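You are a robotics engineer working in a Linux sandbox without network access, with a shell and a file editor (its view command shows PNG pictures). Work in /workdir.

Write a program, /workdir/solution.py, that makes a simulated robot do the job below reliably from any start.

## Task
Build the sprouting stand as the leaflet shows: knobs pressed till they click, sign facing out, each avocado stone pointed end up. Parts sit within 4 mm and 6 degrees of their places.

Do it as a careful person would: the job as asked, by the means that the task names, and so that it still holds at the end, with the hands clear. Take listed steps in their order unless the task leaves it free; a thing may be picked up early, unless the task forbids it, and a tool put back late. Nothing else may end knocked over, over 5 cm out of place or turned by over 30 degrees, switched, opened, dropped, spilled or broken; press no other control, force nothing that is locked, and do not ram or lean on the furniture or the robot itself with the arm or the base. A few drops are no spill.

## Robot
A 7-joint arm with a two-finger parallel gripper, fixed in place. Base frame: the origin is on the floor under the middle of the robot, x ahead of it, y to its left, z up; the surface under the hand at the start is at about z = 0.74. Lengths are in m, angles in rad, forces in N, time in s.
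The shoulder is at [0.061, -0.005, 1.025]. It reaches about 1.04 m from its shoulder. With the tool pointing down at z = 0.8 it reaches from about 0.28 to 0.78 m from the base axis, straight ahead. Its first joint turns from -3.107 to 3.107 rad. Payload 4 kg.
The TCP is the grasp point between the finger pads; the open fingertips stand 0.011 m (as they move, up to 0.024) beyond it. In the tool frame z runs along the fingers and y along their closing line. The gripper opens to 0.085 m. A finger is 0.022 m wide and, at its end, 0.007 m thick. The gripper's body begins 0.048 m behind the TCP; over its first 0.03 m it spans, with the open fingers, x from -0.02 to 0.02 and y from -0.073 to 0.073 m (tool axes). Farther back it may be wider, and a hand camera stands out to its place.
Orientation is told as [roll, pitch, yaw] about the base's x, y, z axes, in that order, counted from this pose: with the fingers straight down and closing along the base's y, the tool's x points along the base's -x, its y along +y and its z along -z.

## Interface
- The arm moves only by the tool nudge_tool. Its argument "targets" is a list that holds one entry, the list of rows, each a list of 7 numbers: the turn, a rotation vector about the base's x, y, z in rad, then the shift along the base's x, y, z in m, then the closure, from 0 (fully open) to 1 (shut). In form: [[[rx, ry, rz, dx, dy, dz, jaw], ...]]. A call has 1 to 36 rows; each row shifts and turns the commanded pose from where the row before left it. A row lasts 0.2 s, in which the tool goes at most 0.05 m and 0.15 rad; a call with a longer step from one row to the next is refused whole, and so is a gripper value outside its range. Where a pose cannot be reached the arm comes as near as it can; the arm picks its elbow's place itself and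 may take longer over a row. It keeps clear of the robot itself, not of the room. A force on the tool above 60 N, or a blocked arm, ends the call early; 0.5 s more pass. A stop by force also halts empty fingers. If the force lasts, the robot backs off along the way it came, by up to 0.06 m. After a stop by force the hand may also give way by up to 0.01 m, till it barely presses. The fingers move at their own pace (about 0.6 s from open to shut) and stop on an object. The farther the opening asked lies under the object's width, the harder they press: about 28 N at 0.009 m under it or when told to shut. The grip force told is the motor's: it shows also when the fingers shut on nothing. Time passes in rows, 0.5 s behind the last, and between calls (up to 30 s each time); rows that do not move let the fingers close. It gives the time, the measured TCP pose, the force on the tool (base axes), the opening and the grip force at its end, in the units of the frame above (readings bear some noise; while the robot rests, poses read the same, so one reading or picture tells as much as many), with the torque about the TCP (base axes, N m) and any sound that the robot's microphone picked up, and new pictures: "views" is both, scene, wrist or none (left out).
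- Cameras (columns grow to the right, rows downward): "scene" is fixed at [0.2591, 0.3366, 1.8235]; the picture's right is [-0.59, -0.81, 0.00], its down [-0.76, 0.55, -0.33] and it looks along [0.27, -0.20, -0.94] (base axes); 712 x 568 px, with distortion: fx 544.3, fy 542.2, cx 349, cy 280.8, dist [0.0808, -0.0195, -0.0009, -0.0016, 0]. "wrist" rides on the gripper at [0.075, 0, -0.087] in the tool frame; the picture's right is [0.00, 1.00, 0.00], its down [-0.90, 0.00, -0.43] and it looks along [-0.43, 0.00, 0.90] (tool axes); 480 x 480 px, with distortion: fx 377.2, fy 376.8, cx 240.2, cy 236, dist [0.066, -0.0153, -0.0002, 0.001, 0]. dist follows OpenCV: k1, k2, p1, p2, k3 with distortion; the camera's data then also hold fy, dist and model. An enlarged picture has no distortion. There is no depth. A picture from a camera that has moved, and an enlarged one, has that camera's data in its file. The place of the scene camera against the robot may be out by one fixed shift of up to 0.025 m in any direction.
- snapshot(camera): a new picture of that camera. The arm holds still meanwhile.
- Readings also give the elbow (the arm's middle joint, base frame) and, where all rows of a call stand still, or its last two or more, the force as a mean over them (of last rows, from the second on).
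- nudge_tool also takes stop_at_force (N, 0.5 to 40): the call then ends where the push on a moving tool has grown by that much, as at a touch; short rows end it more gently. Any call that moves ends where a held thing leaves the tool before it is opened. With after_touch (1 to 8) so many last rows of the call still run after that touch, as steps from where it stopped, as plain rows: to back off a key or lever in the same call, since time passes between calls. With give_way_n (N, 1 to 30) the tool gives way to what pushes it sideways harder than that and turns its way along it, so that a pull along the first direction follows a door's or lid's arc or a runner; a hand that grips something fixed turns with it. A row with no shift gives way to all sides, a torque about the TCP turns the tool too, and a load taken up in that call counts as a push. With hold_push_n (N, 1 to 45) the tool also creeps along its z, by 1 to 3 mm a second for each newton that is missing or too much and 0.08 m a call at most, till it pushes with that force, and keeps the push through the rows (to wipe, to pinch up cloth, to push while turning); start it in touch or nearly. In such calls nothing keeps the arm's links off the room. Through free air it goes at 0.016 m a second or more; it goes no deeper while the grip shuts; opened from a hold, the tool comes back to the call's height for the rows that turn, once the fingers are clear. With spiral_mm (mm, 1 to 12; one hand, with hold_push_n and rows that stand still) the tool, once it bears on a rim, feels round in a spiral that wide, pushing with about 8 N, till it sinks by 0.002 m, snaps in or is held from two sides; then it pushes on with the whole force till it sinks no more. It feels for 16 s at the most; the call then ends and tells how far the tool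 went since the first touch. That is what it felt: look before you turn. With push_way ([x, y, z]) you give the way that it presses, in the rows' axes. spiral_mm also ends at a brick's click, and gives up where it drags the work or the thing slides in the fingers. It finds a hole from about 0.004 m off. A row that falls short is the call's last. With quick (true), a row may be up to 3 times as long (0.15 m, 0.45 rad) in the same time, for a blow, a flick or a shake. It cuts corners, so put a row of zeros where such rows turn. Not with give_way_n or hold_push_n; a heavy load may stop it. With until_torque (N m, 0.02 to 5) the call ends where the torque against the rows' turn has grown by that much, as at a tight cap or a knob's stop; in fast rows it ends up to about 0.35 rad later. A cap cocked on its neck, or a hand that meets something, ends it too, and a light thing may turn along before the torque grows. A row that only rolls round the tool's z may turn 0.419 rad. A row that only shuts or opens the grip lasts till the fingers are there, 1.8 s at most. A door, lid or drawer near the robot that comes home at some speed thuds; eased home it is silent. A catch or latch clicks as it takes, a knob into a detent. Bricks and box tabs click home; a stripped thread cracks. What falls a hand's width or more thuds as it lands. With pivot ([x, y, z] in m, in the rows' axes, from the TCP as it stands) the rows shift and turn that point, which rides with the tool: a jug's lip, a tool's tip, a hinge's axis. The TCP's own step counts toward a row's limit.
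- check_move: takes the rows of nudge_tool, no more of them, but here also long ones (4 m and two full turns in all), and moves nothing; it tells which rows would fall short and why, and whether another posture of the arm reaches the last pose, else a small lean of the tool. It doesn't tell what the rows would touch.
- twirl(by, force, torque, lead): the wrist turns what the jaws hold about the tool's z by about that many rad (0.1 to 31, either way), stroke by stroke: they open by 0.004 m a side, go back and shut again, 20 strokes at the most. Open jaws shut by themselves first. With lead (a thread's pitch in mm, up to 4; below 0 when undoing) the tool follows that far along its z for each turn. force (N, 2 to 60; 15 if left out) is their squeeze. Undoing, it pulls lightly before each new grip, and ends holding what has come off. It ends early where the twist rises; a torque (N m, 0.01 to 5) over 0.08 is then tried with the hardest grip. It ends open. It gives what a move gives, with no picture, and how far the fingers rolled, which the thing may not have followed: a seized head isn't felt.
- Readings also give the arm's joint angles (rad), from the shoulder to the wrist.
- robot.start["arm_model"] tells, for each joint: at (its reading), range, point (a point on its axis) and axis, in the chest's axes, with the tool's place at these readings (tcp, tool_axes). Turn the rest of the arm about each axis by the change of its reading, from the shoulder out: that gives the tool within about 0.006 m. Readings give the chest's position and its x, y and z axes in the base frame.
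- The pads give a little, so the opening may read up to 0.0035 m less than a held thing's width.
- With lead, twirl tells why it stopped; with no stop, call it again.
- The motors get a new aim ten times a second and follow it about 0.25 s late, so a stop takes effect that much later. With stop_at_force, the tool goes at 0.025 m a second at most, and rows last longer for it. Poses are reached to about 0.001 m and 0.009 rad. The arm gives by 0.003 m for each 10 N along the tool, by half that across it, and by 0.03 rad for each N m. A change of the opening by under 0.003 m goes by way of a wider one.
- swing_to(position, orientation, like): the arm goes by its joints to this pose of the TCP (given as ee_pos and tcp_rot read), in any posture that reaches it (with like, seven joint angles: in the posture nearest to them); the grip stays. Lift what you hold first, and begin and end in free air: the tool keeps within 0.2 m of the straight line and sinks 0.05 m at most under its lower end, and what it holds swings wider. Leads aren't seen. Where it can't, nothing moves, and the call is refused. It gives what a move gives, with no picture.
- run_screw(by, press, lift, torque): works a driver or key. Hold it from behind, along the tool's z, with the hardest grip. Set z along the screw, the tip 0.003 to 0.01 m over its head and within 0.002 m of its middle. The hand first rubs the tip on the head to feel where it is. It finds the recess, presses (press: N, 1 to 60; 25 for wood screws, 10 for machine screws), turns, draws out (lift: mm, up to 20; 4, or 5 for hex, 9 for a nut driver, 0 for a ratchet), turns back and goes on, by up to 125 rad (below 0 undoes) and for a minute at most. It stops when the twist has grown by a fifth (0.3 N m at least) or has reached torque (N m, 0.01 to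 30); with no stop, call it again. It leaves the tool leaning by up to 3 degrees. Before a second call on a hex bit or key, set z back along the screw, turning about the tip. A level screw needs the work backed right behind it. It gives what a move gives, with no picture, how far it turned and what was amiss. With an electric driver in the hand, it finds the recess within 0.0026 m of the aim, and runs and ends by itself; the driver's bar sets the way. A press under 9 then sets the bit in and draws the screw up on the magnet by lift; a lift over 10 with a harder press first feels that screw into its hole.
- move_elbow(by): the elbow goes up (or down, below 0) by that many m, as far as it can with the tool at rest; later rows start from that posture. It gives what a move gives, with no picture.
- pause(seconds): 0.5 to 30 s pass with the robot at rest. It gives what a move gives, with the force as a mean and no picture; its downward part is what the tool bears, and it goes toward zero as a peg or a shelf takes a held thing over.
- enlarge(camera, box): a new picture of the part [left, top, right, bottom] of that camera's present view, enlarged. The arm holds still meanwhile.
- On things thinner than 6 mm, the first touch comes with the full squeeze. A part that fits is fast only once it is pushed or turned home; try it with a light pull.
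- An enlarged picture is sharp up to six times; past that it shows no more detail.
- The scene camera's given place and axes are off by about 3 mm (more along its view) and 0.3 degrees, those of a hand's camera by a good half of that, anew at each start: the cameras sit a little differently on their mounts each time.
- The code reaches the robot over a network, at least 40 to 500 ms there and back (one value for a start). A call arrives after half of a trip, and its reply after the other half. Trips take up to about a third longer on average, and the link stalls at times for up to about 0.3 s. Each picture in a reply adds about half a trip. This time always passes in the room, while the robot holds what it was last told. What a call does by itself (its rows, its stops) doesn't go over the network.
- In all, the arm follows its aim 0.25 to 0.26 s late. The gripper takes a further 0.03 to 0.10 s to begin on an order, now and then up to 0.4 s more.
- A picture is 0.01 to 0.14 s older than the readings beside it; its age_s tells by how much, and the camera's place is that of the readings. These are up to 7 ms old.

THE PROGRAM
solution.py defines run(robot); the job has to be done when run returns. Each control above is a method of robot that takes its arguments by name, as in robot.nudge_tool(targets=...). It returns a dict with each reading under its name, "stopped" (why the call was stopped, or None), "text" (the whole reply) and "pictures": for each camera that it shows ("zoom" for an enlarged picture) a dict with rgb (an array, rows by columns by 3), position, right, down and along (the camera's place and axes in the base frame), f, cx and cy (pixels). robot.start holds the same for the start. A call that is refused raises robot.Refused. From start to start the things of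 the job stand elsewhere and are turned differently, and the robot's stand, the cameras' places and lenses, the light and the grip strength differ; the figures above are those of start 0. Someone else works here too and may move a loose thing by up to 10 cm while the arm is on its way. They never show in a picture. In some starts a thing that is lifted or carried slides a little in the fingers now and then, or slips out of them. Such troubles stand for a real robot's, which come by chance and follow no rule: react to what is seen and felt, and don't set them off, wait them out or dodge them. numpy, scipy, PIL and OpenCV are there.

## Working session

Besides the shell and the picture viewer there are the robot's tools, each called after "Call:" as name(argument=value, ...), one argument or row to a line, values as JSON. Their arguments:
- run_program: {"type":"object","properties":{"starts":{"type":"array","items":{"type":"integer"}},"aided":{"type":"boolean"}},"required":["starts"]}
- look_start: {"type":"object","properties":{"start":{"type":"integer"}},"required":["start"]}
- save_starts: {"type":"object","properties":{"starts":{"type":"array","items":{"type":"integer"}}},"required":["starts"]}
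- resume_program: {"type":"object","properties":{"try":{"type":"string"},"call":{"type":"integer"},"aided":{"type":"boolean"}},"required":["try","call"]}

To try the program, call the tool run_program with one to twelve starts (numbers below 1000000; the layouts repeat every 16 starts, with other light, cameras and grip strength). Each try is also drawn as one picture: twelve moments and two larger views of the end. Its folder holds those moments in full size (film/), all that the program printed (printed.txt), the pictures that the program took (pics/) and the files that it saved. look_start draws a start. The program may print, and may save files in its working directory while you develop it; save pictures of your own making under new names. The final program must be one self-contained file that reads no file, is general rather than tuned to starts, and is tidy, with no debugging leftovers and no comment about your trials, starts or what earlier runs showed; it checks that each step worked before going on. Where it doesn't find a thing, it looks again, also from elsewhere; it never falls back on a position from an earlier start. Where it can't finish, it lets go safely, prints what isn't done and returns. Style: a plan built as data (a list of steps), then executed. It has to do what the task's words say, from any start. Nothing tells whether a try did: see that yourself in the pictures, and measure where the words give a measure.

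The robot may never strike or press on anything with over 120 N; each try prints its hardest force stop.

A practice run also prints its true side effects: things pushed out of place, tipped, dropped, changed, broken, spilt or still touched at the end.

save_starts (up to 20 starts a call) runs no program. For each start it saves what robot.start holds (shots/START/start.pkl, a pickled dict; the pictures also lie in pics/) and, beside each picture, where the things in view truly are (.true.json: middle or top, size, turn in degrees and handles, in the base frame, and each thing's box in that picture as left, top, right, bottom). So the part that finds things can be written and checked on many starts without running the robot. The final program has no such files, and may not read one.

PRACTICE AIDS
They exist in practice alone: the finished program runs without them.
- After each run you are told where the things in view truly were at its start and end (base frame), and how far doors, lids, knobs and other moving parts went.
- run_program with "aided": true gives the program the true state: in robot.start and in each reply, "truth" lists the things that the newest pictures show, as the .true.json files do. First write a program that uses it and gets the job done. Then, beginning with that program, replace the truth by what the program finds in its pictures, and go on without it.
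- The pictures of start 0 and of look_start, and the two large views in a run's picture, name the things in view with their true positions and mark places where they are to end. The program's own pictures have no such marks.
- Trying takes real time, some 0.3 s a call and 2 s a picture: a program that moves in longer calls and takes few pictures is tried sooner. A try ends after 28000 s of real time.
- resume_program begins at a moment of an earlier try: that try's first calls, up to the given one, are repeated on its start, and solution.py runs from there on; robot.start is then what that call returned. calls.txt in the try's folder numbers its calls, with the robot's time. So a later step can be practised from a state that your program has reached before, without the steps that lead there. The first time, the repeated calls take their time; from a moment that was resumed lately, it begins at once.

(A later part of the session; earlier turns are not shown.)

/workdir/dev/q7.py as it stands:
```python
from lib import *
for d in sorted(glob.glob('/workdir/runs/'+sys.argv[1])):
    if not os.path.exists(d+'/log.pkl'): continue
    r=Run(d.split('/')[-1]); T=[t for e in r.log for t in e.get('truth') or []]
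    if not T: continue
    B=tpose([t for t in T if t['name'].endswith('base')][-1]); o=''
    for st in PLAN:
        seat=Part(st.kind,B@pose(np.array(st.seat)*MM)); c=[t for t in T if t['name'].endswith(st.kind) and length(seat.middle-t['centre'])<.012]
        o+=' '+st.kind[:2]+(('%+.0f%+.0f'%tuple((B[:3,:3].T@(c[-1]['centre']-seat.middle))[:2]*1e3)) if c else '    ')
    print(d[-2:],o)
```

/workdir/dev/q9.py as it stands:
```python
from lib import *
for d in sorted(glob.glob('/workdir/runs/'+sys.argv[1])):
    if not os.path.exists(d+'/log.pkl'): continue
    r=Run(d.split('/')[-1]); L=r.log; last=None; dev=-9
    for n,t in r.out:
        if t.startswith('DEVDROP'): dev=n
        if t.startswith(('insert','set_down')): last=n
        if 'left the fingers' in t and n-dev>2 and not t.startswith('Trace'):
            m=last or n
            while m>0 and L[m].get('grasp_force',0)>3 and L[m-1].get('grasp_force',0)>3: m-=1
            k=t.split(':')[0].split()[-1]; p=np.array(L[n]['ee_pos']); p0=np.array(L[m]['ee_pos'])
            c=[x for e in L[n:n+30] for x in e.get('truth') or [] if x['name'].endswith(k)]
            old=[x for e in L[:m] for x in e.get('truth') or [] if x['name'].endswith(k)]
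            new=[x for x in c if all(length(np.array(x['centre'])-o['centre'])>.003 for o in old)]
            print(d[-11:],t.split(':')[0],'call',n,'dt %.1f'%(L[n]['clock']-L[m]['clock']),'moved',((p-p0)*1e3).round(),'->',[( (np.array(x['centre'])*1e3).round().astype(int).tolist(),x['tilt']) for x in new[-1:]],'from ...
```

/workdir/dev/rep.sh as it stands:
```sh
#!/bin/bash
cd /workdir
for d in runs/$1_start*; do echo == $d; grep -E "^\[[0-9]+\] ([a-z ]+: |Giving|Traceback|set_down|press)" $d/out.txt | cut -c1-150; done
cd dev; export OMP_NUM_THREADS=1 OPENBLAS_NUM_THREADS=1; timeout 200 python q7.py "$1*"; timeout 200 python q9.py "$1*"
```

Call:
run_program(
  starts=[72,73,74,75,76,77,78,79,80,81,82,83],
  aided=true,
)

```text
start 72: the program ran to its end; ended at 1076 s after 511 calls; force stops 0; side effects: none; picture: runs/025_start72/film.png
truly, at the start (base frame, m): slotted oak base middle [0.56, 0.287, 0.755], turned -91.0 degrees; end board middle [0.472, 0.62, 0.79], turned 13.0 degrees; end board middle [0.521, 0.631, 0.79], turned 13.0 degrees; chalk sign middle [0.421, 0.608, 0.774], turned -77.0 degrees; holed deck middle [0.714, 0.239, 0.752], turned -98.0 degrees; clear beaker middle [0.533, 0.053, 0.786], turned -179.0 degrees; sprouting collar middle [0.461, 0.0, 0.75], turned 108.0 degrees; avocado stone middle [0.484, 0.486, 0.767], turned -94.0 degrees; clear beaker middle [0.632, 0.024, 0.786], turned 115.0 degrees; sprouting collar middle [0.658, -0.062, 0.75], turned 28.0 degrees; avocado stone middle [0.55, 0.481, 0.767], turned -94.0 degrees; clear beaker middle [0.459, 0.109, 0.786], turned 0.0 degrees; sprouting collar middle [0.76, -0.079, 0.75], turned 32.0 degrees; avocado stone middle [0.632, 0.59, 0.763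], turned -49.0 degrees; wooden knob middle [0.447, 0.281, 0.75], turned -70.0 degrees; wooden knob middle [0.47, 0.164, 0.75], turned -163.0 degrees
truly, at the end (base frame, m): slotted oak base middle [0.56, 0.287, 0.755], turned -91.0 degrees; end board middle [0.57, 0.407, 0.797], turned 89.0 degrees; end board middle [0.566, 0.167, 0.797], turned 89.0 degrees; chalk sign middle [0.519, 0.288, 0.781], turned -91.0 degrees; holed deck middle [0.569, 0.287, 0.826], turned 89.0 degrees; clear beaker middle [0.569, 0.214, 0.816], turned 60.0 degrees; sprouting collar middle [0.572, 0.36, 0.864], turned -150.0 degrees; avocado stone middle [0.568, 0.288, 0.881], turned -125.0 degrees; clear beaker middle [0.568, 0.287, 0.816], turned -171.0 degrees; sprouting collar middle [0.568, 0.288, 0.864], turned 13.0 degrees; avocado stone middle [0.572, 0.36, 0.881], turned -33.0 degrees; clear beaker middle [0.571, 0.36, 0.816], turned -137.0 degrees; sprouting collar middle [0.57, 0.214, 0.864], turned 75.0 degrees; avocado stone middle [0.57, 0.214, 0.881], turned -2.0 degrees; wooden knob middle [0.57, 0.407, 0.841], turned 135.0 degrees; wooden knob middle [0.566, 0.167, 0.841], turned 122.0 degrees
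The stand is built.

start 73: the program did not end by itself; ended at 150 s after 50 calls; force stops 0; side effects: none; picture: runs/025_start73/film.png
truly, at the start (base frame, m): slotted oak base middle [0.435, 0.129, 0.755], turned -8.0 degrees; end board middle [0.6, 0.487, 0.79], turned 5.0 degrees; end board middle [0.65, 0.492, 0.79], turned 5.0 degrees; chalk sign middle [0.549, 0.482, 0.774], turned -85.0 degrees; holed deck middle [0.706, 0.176, 0.757], turned -84.0 degrees; clear beaker middle [0.318, -0.081, 0.786], turned 179.0 degrees; sprouting collar middle [0.682, -0.079, 0.75], turned 12.0 degrees; avocado stone middle [0.331, 0.362, 0.763], turned 60.0 degrees; clear beaker middle [0.673, -0.166, 0.786], turned 57.0 degrees; sprouting collar middle [0.477, -0.029, 0.75], turned -115.0 degrees; avocado stone middle [0.541, 0.311, 0.767], turned -121.0 degrees; clear beaker middle [0.377, -0.009, 0.786], turned -168.0 degrees; sprouting collar middle [0.875, -0.115, 0.75], turned 115.0 degrees; avocado stone middle [0.725, 0.451, 0.763], turned -82.0 degrees; wooden knob middle [0.607, -0.073, 0.75], turned -37.0 degrees; wooden knob middle [0.375, -0.065, 0.75], turned 0.0 degrees
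truly, at the end (base frame, m): slotted oak base middle [0.435, 0.129, 0.755], turned -8.0 degrees; end board middle [0.6, 0.487, 0.79], turned 5.0 degrees; end board middle [0.65, 0.492, 0.79], turned 5.0 degrees; chalk sign middle [0.549, 0.482, 0.774], turned -85.0 degrees; holed deck middle [0.706, 0.176, 0.757], turned -84.0 degrees; sprouting collar middle [0.682, -0.079, 0.75], turned 12.0 degrees; avocado stone middle [0.331, 0.362, 0.763], turned 60.0 degrees; clear beaker middle [0.673, -0.166, 0.786], turned 57.0 degrees; sprouting collar middle [0.477, -0.029, 0.75], turned -115.0 degrees; avocado stone middle [0.541, 0.311, 0.767], turned -121.0 degrees; clear beaker middle [0.377, -0.009, 0.786], turned -168.0 degrees; sprouting collar middle [0.875, -0.115, 0.75], turned 115.0 degrees; avocado stone middle [0.725, 0.451, 0.763], turned -82.0 degrees; wooden knob middle [0.607, -0.073, 0.75], turned -37.0 degrees; stone rack middle [0.541, 0.311, 0.746], turned -121.0 degrees; slotted parts rest middle [0.598, 0.487, 0.748], turned -85.0 degrees

start 74: the program ran to its end; ended at 952 s after 484 calls; force stops 0; side effects: none; picture: runs/025_start74/film.png
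truly, at the start (base frame, m): slotted oak base middle [0.542, 0.239, 0.755], turned -90.0 degrees; end board middle [0.469, 0.579, 0.79], turned -3.0 degrees; end board middle [0.519, 0.576, 0.79], turned -3.0 degrees; chalk sign middle [0.417, 0.582, 0.774], turned -93.0 degrees; holed deck middle [0.674, 0.235, 0.758], turned 90.0 degrees; clear beaker middle [0.723, 0.037, 0.786], turned 55.0 degrees; sprouting collar middle [0.835, -0.052, 0.75], turned 112.0 degrees; avocado stone middle [0.388, 0.42, 0.763], turned 159.0 degrees; clear beaker middle [0.591, -0.097, 0.786], turned -32.0 degrees; sprouting collar middle [0.404, 0.171, 0.75], turned -71.0 degrees; avocado stone middle [0.57, 0.43, 0.767], turned -90.0 degrees; clear beaker middle [0.569, 0.0, 0.786], turned -31.0 degrees; sprouting collar middle [0.701, -0.075, 0.75], turned 72.0 degrees; avocado stone middle [0.723, 0.491, 0.763], turned 160.0 degrees; wooden knob middle [0.445, 0.311, 0.75], turned 87.0 degrees; wooden knob middle [0.398, -0.013, 0.75], turned -127.0 degrees
truly, at the end (base frame, m): slotted oak base middle [0.542, 0.239, 0.755], turned -90.0 degrees; end board middle [0.549, 0.359, 0.797], turned 91.0 degrees; end board middle [0.55, 0.119, 0.797], turned 90.0 degrees; chalk sign middle [0.501, 0.239, 0.781], turned -90.0 degrees; holed deck middle [0.549, 0.239, 0.826], turned 90.0 degrees; clear beaker middle [0.55, 0.168, 0.816], turned -79.0 degrees; sprouting collar middle [0.55, 0.168, 0.864], turned -23.0 degrees; avocado stone middle [0.55, 0.168, 0.881], turned 38.0 degrees; clear beaker middle [0.549, 0.239, 0.816], turned 136.0 degrees; sprouting collar middle [0.548, 0.311, 0.864], turned -11.0 degrees; avocado stone middle [0.549, 0.24, 0.881], turned 0.0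 degrees; clear beaker middle [0.548, 0.311, 0.816], turned 179.0 degrees; sprouting collar middle [0.549, 0.24, 0.864], turned -77.0 degrees; avocado stone middle [0.548, 0.311, 0.881], turned 86.0 degrees; wooden knob middle [0.549, 0.359, 0.841], turned -108.0 degrees; wooden knob middle [0.55, 0.119, 0.841], turned -21.0 degrees
The stand is built.

start 75: the program did not end by itself; ended at 413 s after 204 calls; force stops 0; side effects: none; picture: runs/025_start75/film.png
truly, at the start (base frame, m): slotted oak base middle [0.429, 0.197, 0.755], turned -16.0 degrees; end board middle [0.47, 0.581, 0.79], turned 23.0 degrees; end board middle [0.516, 0.601, 0.79], turned 23.0 degrees; chalk sign middle [0.422, 0.56, 0.774], turned -67.0 degrees; holed deck middle [0.68, 0.241, 0.758], turned -85.0 degrees; clear beaker middle [0.874, -0.087, 0.786], turned 74.0 degrees; sprouting collar middle [0.481, -0.042, 0.75], turned -98.0 degrees; avocado stone middle [0.341, 0.389, 0.763], turned 57.0 degrees; clear beaker middle [0.635, 0.036, 0.786], turned -81.0 degrees; sprouting collar middle [0.606, -0.101, 0.75], turned -58.0 degrees; avocado stone middle [0.6, 0.421, 0.767], turned -92.0 degrees; clear beaker middle [0.57, 0.04, 0.786], turned 87.0 degrees; sprouting collar middle [0.716, -0.04, 0.75], turned -57.0 degrees; avocado stone middle [0.698, 0.548, 0.763], turned -47.0 degrees; wooden knob middle [0.404, 0.009, 0.75], turned -174.0 degrees; wooden knob middle [0.452, 0.043, 0.75], turned 156.0 degrees
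truly, at the end (base frame, m): slotted oak base middle [0.429, 0.197, 0.755], turned -16.0 degrees; end board middle [0.315, 0.237, 0.797], turned -16.0 degrees; end board middle [0.546, 0.172, 0.797], turned -16.0 degrees; chalk sign middle [0.418, 0.157, 0.781], turned -15.0 degrees; holed deck middle [0.43, 0.205, 0.826], turned 164.0 degrees; clear beaker middle [0.874, -0.087, 0.786], turned 74.0 degrees; sprouting collar middle [0.481, -0.042, 0.75], turned -98.0 degrees; avocado stone middle [0.341, 0.389, 0.763], turned 57.0 degrees; clear beaker middle [0.635, 0.036, 0.786], turned -81.0 degrees; sprouting collar middle [0.606, -0.101, 0.75], turned -58.0 degrees; avocado stone middle [0.6, 0.421, 0.767], turned -92.0 degrees; clear beaker middle [0.57, 0.04, 0.786], turned 87.0 degrees; sprouting collar middle [0.716, -0.04, 0.75], turned -57.0 degrees; avocado stone middle [0.698, 0.548, 0.763], turned -47.0 degrees; wooden knob middle [0.41, 0.008, 0.75], turned -169.0 degrees; wooden knob middle [0.315, 0.237, 0.841], turned -119.0 degrees

start 76: the program ran to its end; ended at 838 s after 411 calls; force stops 0; side effects: none; picture: runs/025_start76/film.png
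truly, at the start (base frame, m): slotted oak base middle [0.417, 0.181, 0.755], turned 14.0 degrees; end board middle [0.467, 0.554, 0.79], turned -18.0 degrees; end board middle [0.515, 0.539, 0.79], turned -18.0 degrees; chalk sign middle [0.418, 0.57, 0.774], turned -108.0 degrees; holed deck middle [0.689, 0.303, 0.757], turned -104.0 degrees; clear beaker middle [0.54, -0.061, 0.786], turned 66.0 degrees; sprouting collar middle [0.717, -0.124, 0.75], turned -64.0 degrees; avocado stone middle [0.452, 0.423, 0.767], turned -88.0 degrees; clear beaker middle [0.524, 0.328, 0.786], turned 137.0 degrees; sprouting collar middle [0.671, -0.034, 0.75], turned -100.0 degrees; avocado stone middle [0.518, 0.425, 0.767], turned -88.0 degrees; clear beaker middle [0.522, 0.034, 0.786], turned 61.0 degrees; sprouting collar middle [0.867, -0.069, 0.75], turned 126.0 degrees; avocado stone middle [0.627, 0.576, 0.763], turned 70.0 degrees; wooden knob middle [0.399, -0.027, 0.75], turned -35.0 degrees; wooden knob middle [0.441, 0.04, 0.75], turned -95.0 degrees
truly, at the end (base frame, m): slotted oak base middle [0.417, 0.181, 0.755], turned 14.0 degrees; end board middle [0.298, 0.16, 0.797], turned -166.0 degrees; end board middle [0.531, 0.217, 0.797], turned -166.0 degrees; chalk sign middle [0.426, 0.141, 0.781], turned 14.0 degrees; holed deck middle [0.415, 0.189, 0.826], turned -166.0 degrees; clear beaker middle [0.416, 0.19, 0.816], turned 141.0 degrees; sprouting collar middle [0.417, 0.19, 0.864], turned -5.0 degrees; avocado stone middle [0.344, 0.172, 0.881], turned -89.0 degrees; clear beaker middle [0.485, 0.206, 0.816], turned -178.0 degrees; sprouting collar middle [0.344, 0.172, 0.864], turned -12.0 degrees; avocado stone middle [0.417, 0.19, 0.881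], turned 1.0 degrees; clear beaker middle [0.344, 0.172, 0.816], turned 135.0 degrees; sprouting collar middle [0.485, 0.207, 0.864], turned 94.0 degrees; avocado stone middle [0.485, 0.207, 0.881], turned 9.0 degrees; wooden knob middle [0.531, 0.217, 0.841], turned 99.0 degrees; wooden knob middle [0.298, 0.16, 0.841], turned -51.0 degrees
The stand is built.

start 77: the program did not end by itself; ended at 87 s after 40 calls; force stops 0; side effects: none; picture: runs/025_start77/film.png
truly, at the start (base frame, m): slotted oak base middle [0.48, 0.119, 0.755], turned -33.0 degrees; end board middle [0.56, 0.486, 0.79], turned -22.0 degrees; end board middle [0.606, 0.467, 0.79], turned -22.0 degrees; chalk sign middle [0.512, 0.506, 0.774], turned -112.0 degrees; holed deck middle [0.7, 0.12, 0.758], turned -90.0 degrees; clear beaker middle [0.38, -0.147, 0.786], turned -75.0 degrees; sprouting collar middle [0.552, -0.061, 0.75], turned -84.0 degrees; avocado stone middle [0.434, 0.357, 0.767], turned -85.0 degrees; clear beaker middle [0.636, -0.076, 0.786], turned 68.0 degrees; sprouting collar middle [0.682, -0.205, 0.75], turned 126.0 degrees; avocado stone middle [0.499, 0.362, 0.767], turned -85.0 degrees; clear beaker middle [0.716, -0.107, 0.786], turned -90.0 degrees; sprouting collar middle [0.775, -0.194, 0.75], turned 37.0 degrees; avocado stone middle [0.665, 0.304, 0.763], turned 152.0 degrees; wooden knob middle [0.477, -0.154, 0.75], turned 108.0 degrees; wooden knob middle [0.603, -0.146, 0.75], turned 35.0 degrees
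truly, at the end (base frame, m): slotted oak base middle [0.48, 0.119, 0.755], turned -33.0 degrees; end board middle [0.56, 0.486, 0.79], turned -22.0 degrees; end board middle [0.606, 0.467, 0.79], turned -22.0 degrees; chalk sign middle [0.512, 0.506, 0.774], turned -112.0 degrees; holed deck middle [0.7, 0.12, 0.758], turned -90.0 degrees; sprouting collar middle [0.552, -0.061, 0.75], turned -84.0 degrees; avocado stone middle [0.434, 0.357, 0.767], turned -85.0 degrees; clear beaker middle [0.636, -0.076, 0.786], turned 68.0 degrees; sprouting collar middle [0.682, -0.205, 0.75], turned 126.0 degrees; avocado stone middle [0.499, 0.362, 0.767], turned -85.0 degrees; clear beaker middle [0.716, -0.107, 0.786], turned -90.0 degrees; sprouting collar middle [0.775, -0.194, 0.75], turned 37.0 degrees; avocado stone middle [0.665, 0.304, 0.763], turned 152.0 degrees; wooden knob middle [0.477, -0.154, 0.75], turned 108.0 degrees; wooden knob middle [0.603, -0.146, 0.75], turned 35.0 degrees; thumb nut middle [0.46, -0.22, 0.748], turned -90.0 degrees

start 78: the program ran to its end; ended at 823 s after 406 calls; force stops 0; side effects: none; picture: runs/025_start78/film.png
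truly, at the start (base frame, m): slotted oak base middle [0.55, 0.225, 0.755], turned -90.0 degrees; end board middle [0.554, 0.568, 0.79], turned -3.0 degrees; end board middle [0.604, 0.565, 0.79], turned -3.0 degrees; chalk sign middle [0.502, 0.571, 0.774], turned -93.0 degrees; holed deck middle [0.682, 0.226, 0.758], turned -92.0 degrees; clear beaker middle [0.775, -0.091, 0.786], turned -104.0 degrees; sprouting collar middle [0.397, 0.219, 0.75], turned -79.0 degrees; avocado stone middle [0.423, 0.407, 0.763], turned -17.0 degrees; clear beaker middle [0.409, 0.069, 0.786], turned 137.0 degrees; sprouting collar middle [0.729, 0.025, 0.75], turned -57.0 degrees; avocado stone middle [0.57, 0.426, 0.767], turned -101.0 degrees; clear beaker middle [0.394, -0.03, 0.786], turned -113.0 degrees; sprouting collar middle [0.584, -0.036, 0.75], turned 15.0 degrees; avocado stone middle [0.682, 0.517, 0.763], turned 133.0 degrees; wooden knob middle [0.405, 0.336, 0.75], turned -126.0 degrees; wooden knob middle [0.691, -0.135, 0.75], turned -93.0 degrees
truly, at the end (base frame, m): slotted oak base middle [0.55, 0.225, 0.755], turned -90.0 degrees; end board middle [0.558, 0.345, 0.797], turned 90.0 degrees; end board middle [0.558, 0.105, 0.797], turned 90.0 degrees; chalk sign middle [0.509, 0.224, 0.781], turned -91.0 degrees; holed deck middle [0.559, 0.225, 0.826], turned -90.0 degrees; clear beaker middle [0.558, 0.154, 0.816], turned -164.0 degrees; sprouting collar middle [0.558, 0.153, 0.864], turned -19.0 degrees; avocado stone middle [0.559, 0.226, 0.881], turned 88.0 degrees; clear beaker middle [0.559, 0.226, 0.816], turned 1.0 degrees; sprouting collar middle [0.559, 0.226, 0.864], turned 137.0 degrees; avocado stone middle [0.559, 0.298, 0.881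], turned 4.0 degrees; clear beaker middle [0.558, 0.297, 0.816], turned 128.0 degrees; sprouting collar middle [0.559, 0.298, 0.864], turned -135.0 degrees; avocado stone middle [0.558, 0.153, 0.881], turned 148.0 degrees; wooden knob middle [0.558, 0.105, 0.841], turned -112.0 degrees; wooden knob middle [0.558, 0.345, 0.841], turned 77.0 degrees
The stand is built.

start 79: the program ran to its end; ended at 1151 s after 551 calls; force stops 0; side effects: none; picture: runs/025_start79/film.png
truly, at the start (base frame, m): slotted oak base middle [0.571, 0.227, 0.755], turned -89.0 degrees; end board middle [0.53, 0.542, 0.79], turned 5.0 degrees; end board middle [0.58, 0.546, 0.79], turned 5.0 degrees; chalk sign middle [0.478, 0.538, 0.774], turned -85.0 degrees; holed deck middle [0.685, 0.225, 0.758], turned -90.0 degrees; clear beaker middle [0.324, -0.036, 0.786], turned 89.0 degrees; sprouting collar middle [0.519, -0.032, 0.75], turned 109.0 degrees; avocado stone middle [0.41, 0.375, 0.763], turned 153.0 degrees; clear beaker middle [0.656, 0.018, 0.786], turned 145.0 degrees; sprouting collar middle [0.408, 0.209, 0.75], turned -174.0 degrees; avocado stone middle [0.637, 0.422, 0.767], turned -82.0 degrees; clear beaker middle [0.669, -0.061, 0.786], turned 179.0 degrees; sprouting collar middle [0.738, -0.074, 0.75], turned -79.0 degrees; avocado stone middle [0.778, 0.561, 0.763], turned -179.0 degrees; wooden knob middle [0.459, 0.082, 0.75], turned -152.0 degrees; wooden knob middle [0.482, 0.166, 0.75], turned 72.0 degrees
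truly, at the end (base frame, m): slotted oak base middle [0.571, 0.227, 0.755], turned -89.0 degrees; end board middle [0.577, 0.347, 0.797], turned 91.0 degrees; end board middle [0.581, 0.107, 0.797], turned 91.0 degrees; chalk sign middle [0.53, 0.226, 0.781], turned -89.0 degrees; holed deck middle [0.578, 0.228, 0.826], turned 91.0 degrees; clear beaker middle [0.58, 0.156, 0.816], turned 0.0 degrees; sprouting collar middle [0.576, 0.3, 0.864], turned -25.0 degrees; avocado stone middle [0.58, 0.229, 0.881], turned -55.0 degrees; clear beaker middle [0.576, 0.3, 0.816], turned 150.0 degrees; sprouting collar middle [0.58, 0.156, 0.864], turned -82.0 degrees; avocado stone middle [0.576, 0.3, 0.881], turned -171.0 degrees; clear beaker middle [0.579, 0.228, 0.816], turned 0.0 degrees; sprouting collar middle [0.58, 0.229, 0.864], turned 132.0 degrees; avocado stone middle [0.58, 0.156, 0.881], turned 11.0 degrees; wooden knob middle [0.581, 0.107, 0.841], turned 119.0 degrees; wooden knob middle [0.577, 0.347, 0.841], turned 133.0 degrees
The stand is built.

start 80: the program ran to its end; ended at 921 s after 437 calls; force stops 0; side effects: none; picture: runs/025_start80/film.png
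truly, at the start (base frame, m): slotted oak base middle [0.396, 0.079, 0.755], turned -1.0 degrees; end board middle [0.606, 0.478, 0.79], turned 0.0 degrees; end board middle [0.656, 0.478, 0.79], turned 0.0 degrees; chalk sign middle [0.554, 0.477, 0.774], turned -90.0 degrees; holed deck middle [0.611, 0.192, 0.751], turned -86.0 degrees; clear beaker middle [0.475, -0.039, 0.786], turned -83.0 degrees; sprouting collar middle [0.554, -0.099, 0.75], turned -90.0 degrees; avocado stone middle [0.5, 0.378, 0.767], turned -92.0 degrees; clear beaker middle [0.571, -0.029, 0.786], turned -94.0 degrees; sprouting collar middle [0.651, -0.145, 0.75], turned -63.0 degrees; avocado stone middle [0.566, 0.375, 0.767], turned -92.0 degrees; clear beaker middle [0.7, -0.04, 0.786], turned 88.0 degrees; sprouting collar middle [0.78, -0.144, 0.75], turned 32.0 degrees; avocado stone middle [0.716, 0.371, 0.763], turned -7.0 degrees; wooden knob middle [0.338, -0.044, 0.75], turned -62.0 degrees; wooden knob middle [0.478, 0.268, 0.75], turned -72.0 degrees
truly, at the end (base frame, m): slotted oak base middle [0.396, 0.079, 0.755], turned -1.0 degrees; end board middle [0.276, 0.09, 0.797], turned 179.0 degrees; end board middle [0.516, 0.085, 0.797], turned 179.0 degrees; chalk sign middle [0.395, 0.038, 0.781], turned -1.0 degrees; holed deck middle [0.396, 0.087, 0.826], turned -1.0 degrees; clear beaker middle [0.467, 0.086, 0.816], turned 5.0 degrees; sprouting collar middle [0.326, 0.089, 0.864], turned -157.0 degrees; avocado stone middle [0.398, 0.088, 0.881], turned 10.0 degrees; clear beaker middle [0.397, 0.088, 0.816], turned -6.0 degrees; sprouting collar middle [0.398, 0.088, 0.864], turned -64.0 degrees; avocado stone middle [0.326, 0.089, 0.881], turned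 -109.0 degrees; clear beaker middle [0.325, 0.089, 0.816], turned 180.0 degrees; sprouting collar middle [0.468, 0.086, 0.864], turned 1.0 degrees; avocado stone middle [0.468, 0.086, 0.881], turned -83.0 degrees; wooden knob middle [0.516, 0.085, 0.841], turned 88.0 degrees; wooden knob middle [0.276, 0.09, 0.841], turned 32.0 degrees
The stand is built.

start 81: the program did not end by itself; ended at 96 s after 39 calls; force stops 0; side effects: none; picture: runs/025_start81/film.png
truly, at the start (base frame, m): slotted oak base middle [0.467, 0.155, 0.755], turned -167.0 degrees; end board middle [0.608, 0.428, 0.79], turned -2.0 degrees; end board middle [0.658, 0.426, 0.79], turned -2.0 degrees; chalk sign middle [0.556, 0.429, 0.774], turned -92.0 degrees; holed deck middle [0.735, 0.127, 0.758], turned -89.0 degrees; clear beaker middle [0.384, -0.034, 0.786], turned 111.0 degrees; sprouting collar middle [0.592, -0.14, 0.75], turned -88.0 degrees; avocado stone middle [0.47, 0.306, 0.763], turned -53.0 degrees; clear beaker middle [0.598, -0.031, 0.786], turned -57.0 degrees; sprouting collar middle [0.741, -0.2, 0.75], turned -167.0 degrees; avocado stone middle [0.629, 0.321, 0.767], turned -86.0 degrees; clear beaker middle [0.702, -0.085, 0.786], turned 14.0 degrees; sprouting collar middle [0.884, -0.178, 0.75], turned -32.0 degrees; avocado stone middle [0.748, 0.392, 0.763], turned -84.0 degrees; wooden knob middle [0.508, -0.017, 0.75], turned 116.0 degrees; wooden knob middle [0.451, 0.013, 0.75], turned -99.0 degrees
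truly, at the end (base frame, m): slotted oak base middle [0.467, 0.155, 0.755], turned -167.0 degrees; end board middle [0.608, 0.428, 0.79], turned -2.0 degrees; end board middle [0.658, 0.426, 0.79], turned -2.0 degrees; chalk sign middle [0.556, 0.429, 0.774], turned -92.0 degrees; holed deck middle [0.735, 0.127, 0.758], turned -89.0 degrees; clear beaker middle [0.384, -0.034, 0.786], turned 111.0 degrees; sprouting collar middle [0.592, -0.14, 0.75], turned -88.0 degrees; avocado stone middle [0.47, 0.306, 0.763], turned -53.0 degrees; clear beaker middle [0.598, -0.031, 0.786], turned -57.0 degrees; sprouting collar middle [0.741, -0.2, 0.75], turned -167.0 degrees; avocado stone middle [0.629, 0.321, 0.767], turned -86.0 degrees; clear beaker middle [0.702, -0.085, 0.786], turned 14.0 degrees; sprouting collar middle [0.884, -0.178, 0.75], turned -32.0 degrees; avocado stone middle [0.748, 0.392, 0.763], turned -84.0 degrees; wooden knob middle [0.508, -0.017, 0.75], turned 116.0 degrees; wooden knob middle [0.451, 0.013, 0.75], turned -99.0 degrees

start 82: the program ran to its end; ended at 1155 s after 514 calls; force stops 0; side effects: none; picture: runs/025_start82/film.png
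truly, at the start (base frame, m): slotted oak base middle [0.553, 0.292, 0.755], turned -92.0 degrees; end board middle [0.459, 0.61, 0.79], turned -33.0 degrees; end board middle [0.501, 0.583, 0.79], turned -33.0 degrees; chalk sign middle [0.415, 0.639, 0.774], turned -123.0 degrees; holed deck middle [0.677, 0.287, 0.758], turned -95.0 degrees; clear beaker middle [0.329, 0.155, 0.786], turned 172.0 degrees; sprouting collar middle [0.404, 0.273, 0.75], turned -6.0 degrees; avocado stone middle [0.394, 0.46, 0.763], turned 6.0 degrees; clear beaker middle [0.708, 0.082, 0.786], turned -72.0 degrees; sprouting collar middle [0.604, 0.066, 0.75], turned -13.0 degrees; avocado stone middle [0.57, 0.48, 0.767], turned -90.0 degrees; clear beaker middle [0.437, 0.068, 0.786], turned 130.0 degrees; sprouting collar middle [0.598, -0.029, 0.75], turned 75.0 degrees; avocado stone middle [0.699, 0.597, 0.763], turned -2.0 degrees; wooden knob middle [0.42, 0.394, 0.75], turned -136.0 degrees; wooden knob middle [0.513, 0.07, 0.75], turned -174.0 degrees
truly, at the end (base frame, m): slotted oak base middle [0.553, 0.292, 0.755], turned -92.0 degrees; end board middle [0.565, 0.411, 0.797], turned -92.0 degrees; end board middle [0.557, 0.171, 0.797], turned -92.0 degrees; chalk sign middle [0.512, 0.293, 0.781], turned -92.0 degrees; holed deck middle [0.561, 0.292, 0.826], turned -92.0 degrees; clear beaker middle [0.563, 0.364, 0.816], turned 13.0 degrees; sprouting collar middle [0.56, 0.22, 0.864], turned 163.0 degrees; avocado stone middle [0.562, 0.293, 0.881], turned 153.0 degrees; clear beaker middle [0.559, 0.22, 0.816], turned -179.0 degrees; sprouting collar middle [0.562, 0.293, 0.864], turned 121.0 degrees; avocado stone middle [0.563, 0.364, 0.881], turned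 -17.0 degrees; clear beaker middle [0.562, 0.292, 0.816], turned -127.0 degrees; sprouting collar middle [0.563, 0.364, 0.864], turned -137.0 degrees; avocado stone middle [0.56, 0.219, 0.881], turned 31.0 degrees; wooden knob middle [0.565, 0.411, 0.841], turned -78.0 degrees; wooden knob middle [0.557, 0.171, 0.841], turned -131.0 degrees
The stand is built.

start 83: the program ran to its end; ended at 783 s after 417 calls; force stops 0; side effects: none; picture: runs/025_start83/film.png
truly, at the start (base frame, m): slotted oak base middle [0.49, 0.185, 0.755], turned -135.0 degrees; end board middle [0.561, 0.52, 0.79], turned 1.0 degrees; end board middle [0.611, 0.521, 0.79], turned 1.0 degrees; chalk sign middle [0.509, 0.519, 0.774], turned -89.0 degrees; holed deck middle [0.701, 0.109, 0.758], turned -96.0 degrees; clear beaker middle [0.62, -0.098, 0.786], turned 153.0 degrees; sprouting collar middle [0.539, -0.064, 0.75], turned 157.0 degrees; avocado stone middle [0.33, 0.368, 0.763], turned 8.0 degrees; clear beaker middle [0.808, -0.187, 0.786], turned -37.0 degrees; sprouting collar middle [0.337, -0.023, 0.75], turned -2.0 degrees; avocado stone middle [0.639, 0.403, 0.767], turned -77.0 degrees; clear beaker middle [0.768, -0.069, 0.786], turned 87.0 degrees; sprouting collar middle [0.685, -0.172, 0.75], turned -88.0 degrees; avocado stone middle [0.693, 0.542, 0.763], turned -44.0 degrees; wooden knob middle [0.3, 0.095, 0.75], turned 98.0 degrees; wooden knob middle [0.431, -0.003, 0.75], turned 55.0 degrees
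truly, at the end (base frame, m): slotted oak base middle [0.49, 0.185, 0.755], turned -135.0 degrees; end board middle [0.58, 0.265, 0.797], turned 45.0 degrees; end board middle [0.411, 0.094, 0.797], turned -135.0 degrees; chalk sign middle [0.46, 0.214, 0.781], turned -135.0 degrees; holed deck middle [0.495, 0.18, 0.826], turned 45.0 degrees; clear beaker middle [0.494, 0.18, 0.816], turned -116.0 degrees; sprouting collar middle [0.494, 0.18, 0.864], turned -37.0 degrees; avocado stone middle [0.494, 0.18, 0.881], turned 53.0 degrees; clear beaker middle [0.444, 0.128, 0.816], turned 83.0 degrees; sprouting collar middle [0.546, 0.231, 0.864], turned 43.0 degrees; avocado stone middle [0.546, 0.231, 0.881], turned -107.0 degrees; clear beaker middle [0.546, 0.231, 0.816], turned 87.0 degrees; sprouting collar middle [0.444, 0.129, 0.864], turned -132.0 degrees; avocado stone middle [0.444, 0.129, 0.881], turned -118.0 degrees; wooden knob middle [0.411, 0.094, 0.841], turned 25.0 degrees; wooden knob middle [0.58, 0.265, 0.841], turned 40.0 degrees
The stand is built.
```

```bash
cd /workdir; dev/rep.sh 025
```

```text
== runs/025_start72
[300] left collar: the part left the fingers
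[368] set_down [405.  378.7 766.5]
== runs/025_start73
== runs/025_start74
[321] middle stone: the part left the fingers
== runs/025_start75
== runs/025_start76
== runs/025_start77
== runs/025_start78
== runs/025_start79
[195] middle beaker: the part left the fingers
[435] right stone: the part left the fingers
== runs/025_start80
[275] left collar: the fingers did not get hold of the collar
== runs/025_start81
== runs/025_start82
[124] sign: the part left the fingers
[181] set_down [320.1 500.5 741.9]
== runs/025_start83
72  bo-0-0 bo-0+0 si-0+0 de-0+1 kn-0-0 kn-0+0 be-0-0 be-1+2 be+1+2 co-1-0 co-1+3 co+1+3 st-1-0 st-1+3 st+1+3
74  bo-0-1 bo+0+0 si+0+0 de-0-1 kn-0-1 kn+0+0 be-0-1 be-0-2 be-1+0 co-1-1 co-0-2 co-1+0 st-1-1 st-0-2 st-1+0
76  bo-1+0 bo-1-1 si-1+0 de-0+0 kn-1+0 kn-1-1 be+1+1 be-1+1 be+0-0 co+2+1 co-1+1 co+0+1 st+2+1 st-1+1 st+0+1
78  bo+0+0 bo+0-0 si+1+0 de+0+1 kn+0+0 kn+0-0 be-1+1 be+0-0 be-1+0 co-1+1 co-1+1 co+0+0 st-1+1 st-1+1 st+0+0
79  bo+0+0 bo+0-0 si+0+0 de-1-1 kn+0+0 kn+0-0 be-1+0 be-1-2 be-1-0 co-2+1 co-1-2 co-1-0 st-2+1 st-1-2 st-1-0
80  bo-0+1 bo-0+0 si-0+0 de-0-0 kn-0+1 kn-0+0 be+1+1 be+1+1 be-1+0 co+2+1 co+2+1 co-0+0 st+2+1 st+2+1 st-0+0
82  bo+1-0 bo+1+0 si+0+0 de-0-0 kn+1-0 kn+1+0 be-0+1 be-0-1 be-0+1 co-1+1 co-0-1 co-0+2 st-1+1 st-0-1 st+1+2
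83  bo-0-1 bo+0+0 si+1-0 de-0-1 kn-0-1 kn+0+0 be+1-2 be-0-1 be+1-0 co+1-2 co-0-1 co+0-1 st+1-2 st-0-1 st+0-1
025_start72 left collar call 300 dt 6.6 moved [-142.  289.  154.] -> [([541, 107, 750], 180)] from [760. -80. 764.]
025_start74 middle stone call 321 dt 1.2 moved [ 8. -6.  0.] -> [([415, 455, 757], 119)] from [388. 420. 805.]
025_start79 middle beaker call 195 dt 3.9 moved [-15.  62. 122.] -> [([648, 53, 786], 0)] from [655.  17. 828.]
025_start79 right stone call 435 dt 66.8 moved [132. 132.  22.] -> [([768, 527, 756], 112)] from [641. 424. 787.]
025_start82 sign call 124 dt 12.1 moved [  98. -348.   35.] -> [([465, 303, 758], 69)] from [414. 638. 803.]grep: runs/025_start73/out.txt: No such file or directory
grep: runs/025_start75/out.txt: No such file or directory
grep: runs/025_start77/out.txt: No such file or directory
grep: runs/025_start81/out.txt: No such file or directory
```

```bash
cd /workdir; for s in 73 75 77 81; do echo == $s; ls runs/025_start$s | tr '\n' ' '; cat runs/025_start$s/printed.txt | tail -5; tail -2 runs/025_start$s/calls.txt | cut -c1-160; stat -c %y runs/025_start$s/calls.txt; ls -l --time-style=full-iso runs/025_start$s/pics | tail -1; done; free -m; nproc; cat /sys/fs/cgroup/memory.max /sys/fs/cgroup/memory.peak /sys/fs/cgroup/memory.events 2>&1; cat /sys/fs/cgroup/memory/memory.{limit_in_bytes,max_usage_in_bytes,oom_control} 2>&1; dmesg 2>&1 | tail -8
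```

```text
== 73
calls.txt film film.png pics printed.txt solution.py 49 149.6 s nudge_tool
50 150.0 s snapshot
1970-01-01 00:00:00.000000000 +0000
-rw-r--r-- 1 agent agent 251739 1970-01-01 00:00:00.000000000 +0000 066_wrist.png
== 75
calls.txt film film.png pics printed.txt solution.py 203 412.5 s nudge_tool
204 412.6 s snapshot
1970-01-01 00:00:00.000000000 +0000
-rw-r--r-- 1 agent agent 298492 1970-01-01 00:00:00.000000000 +0000 234_wrist.png
== 77
calls.txt film film.png pics printed.txt solution.py 39 86.4 s move_elbow
40 86.6 s snapshot
1970-01-01 00:00:00.000000000 +0000
-rw-r--r-- 1 agent agent 249655 1970-01-01 00:00:00.000000000 +0000 051_wrist.png
== 81
calls.txt film film.png pics printed.txt solution.py 37 95.5 s nudge_tool
38 95.9 s snapshot
1970-01-01 00:00:00.000000000 +0000
-rw-r--r-- 1 agent agent 252319 1970-01-01 00:00:00.000000000 +0000 050_wrist.png
               total        used        free      shared  buff/cache   available
Mem:            3987         366        3519          13         339        3621
Swap:              0           0           0
2
cat: /sys/fs/cgroup/memory.max: No such file or directory
cat: /sys/fs/cgroup/memory.peak: No such file or directory
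cat: /sys/fs/cgroup/memory.events: No such file or directory
9223372036854771712
4036845568
oom_kill_disable 0
under_oom 0
oom_kill 0
bash: line 238: dmesg: command not found
```

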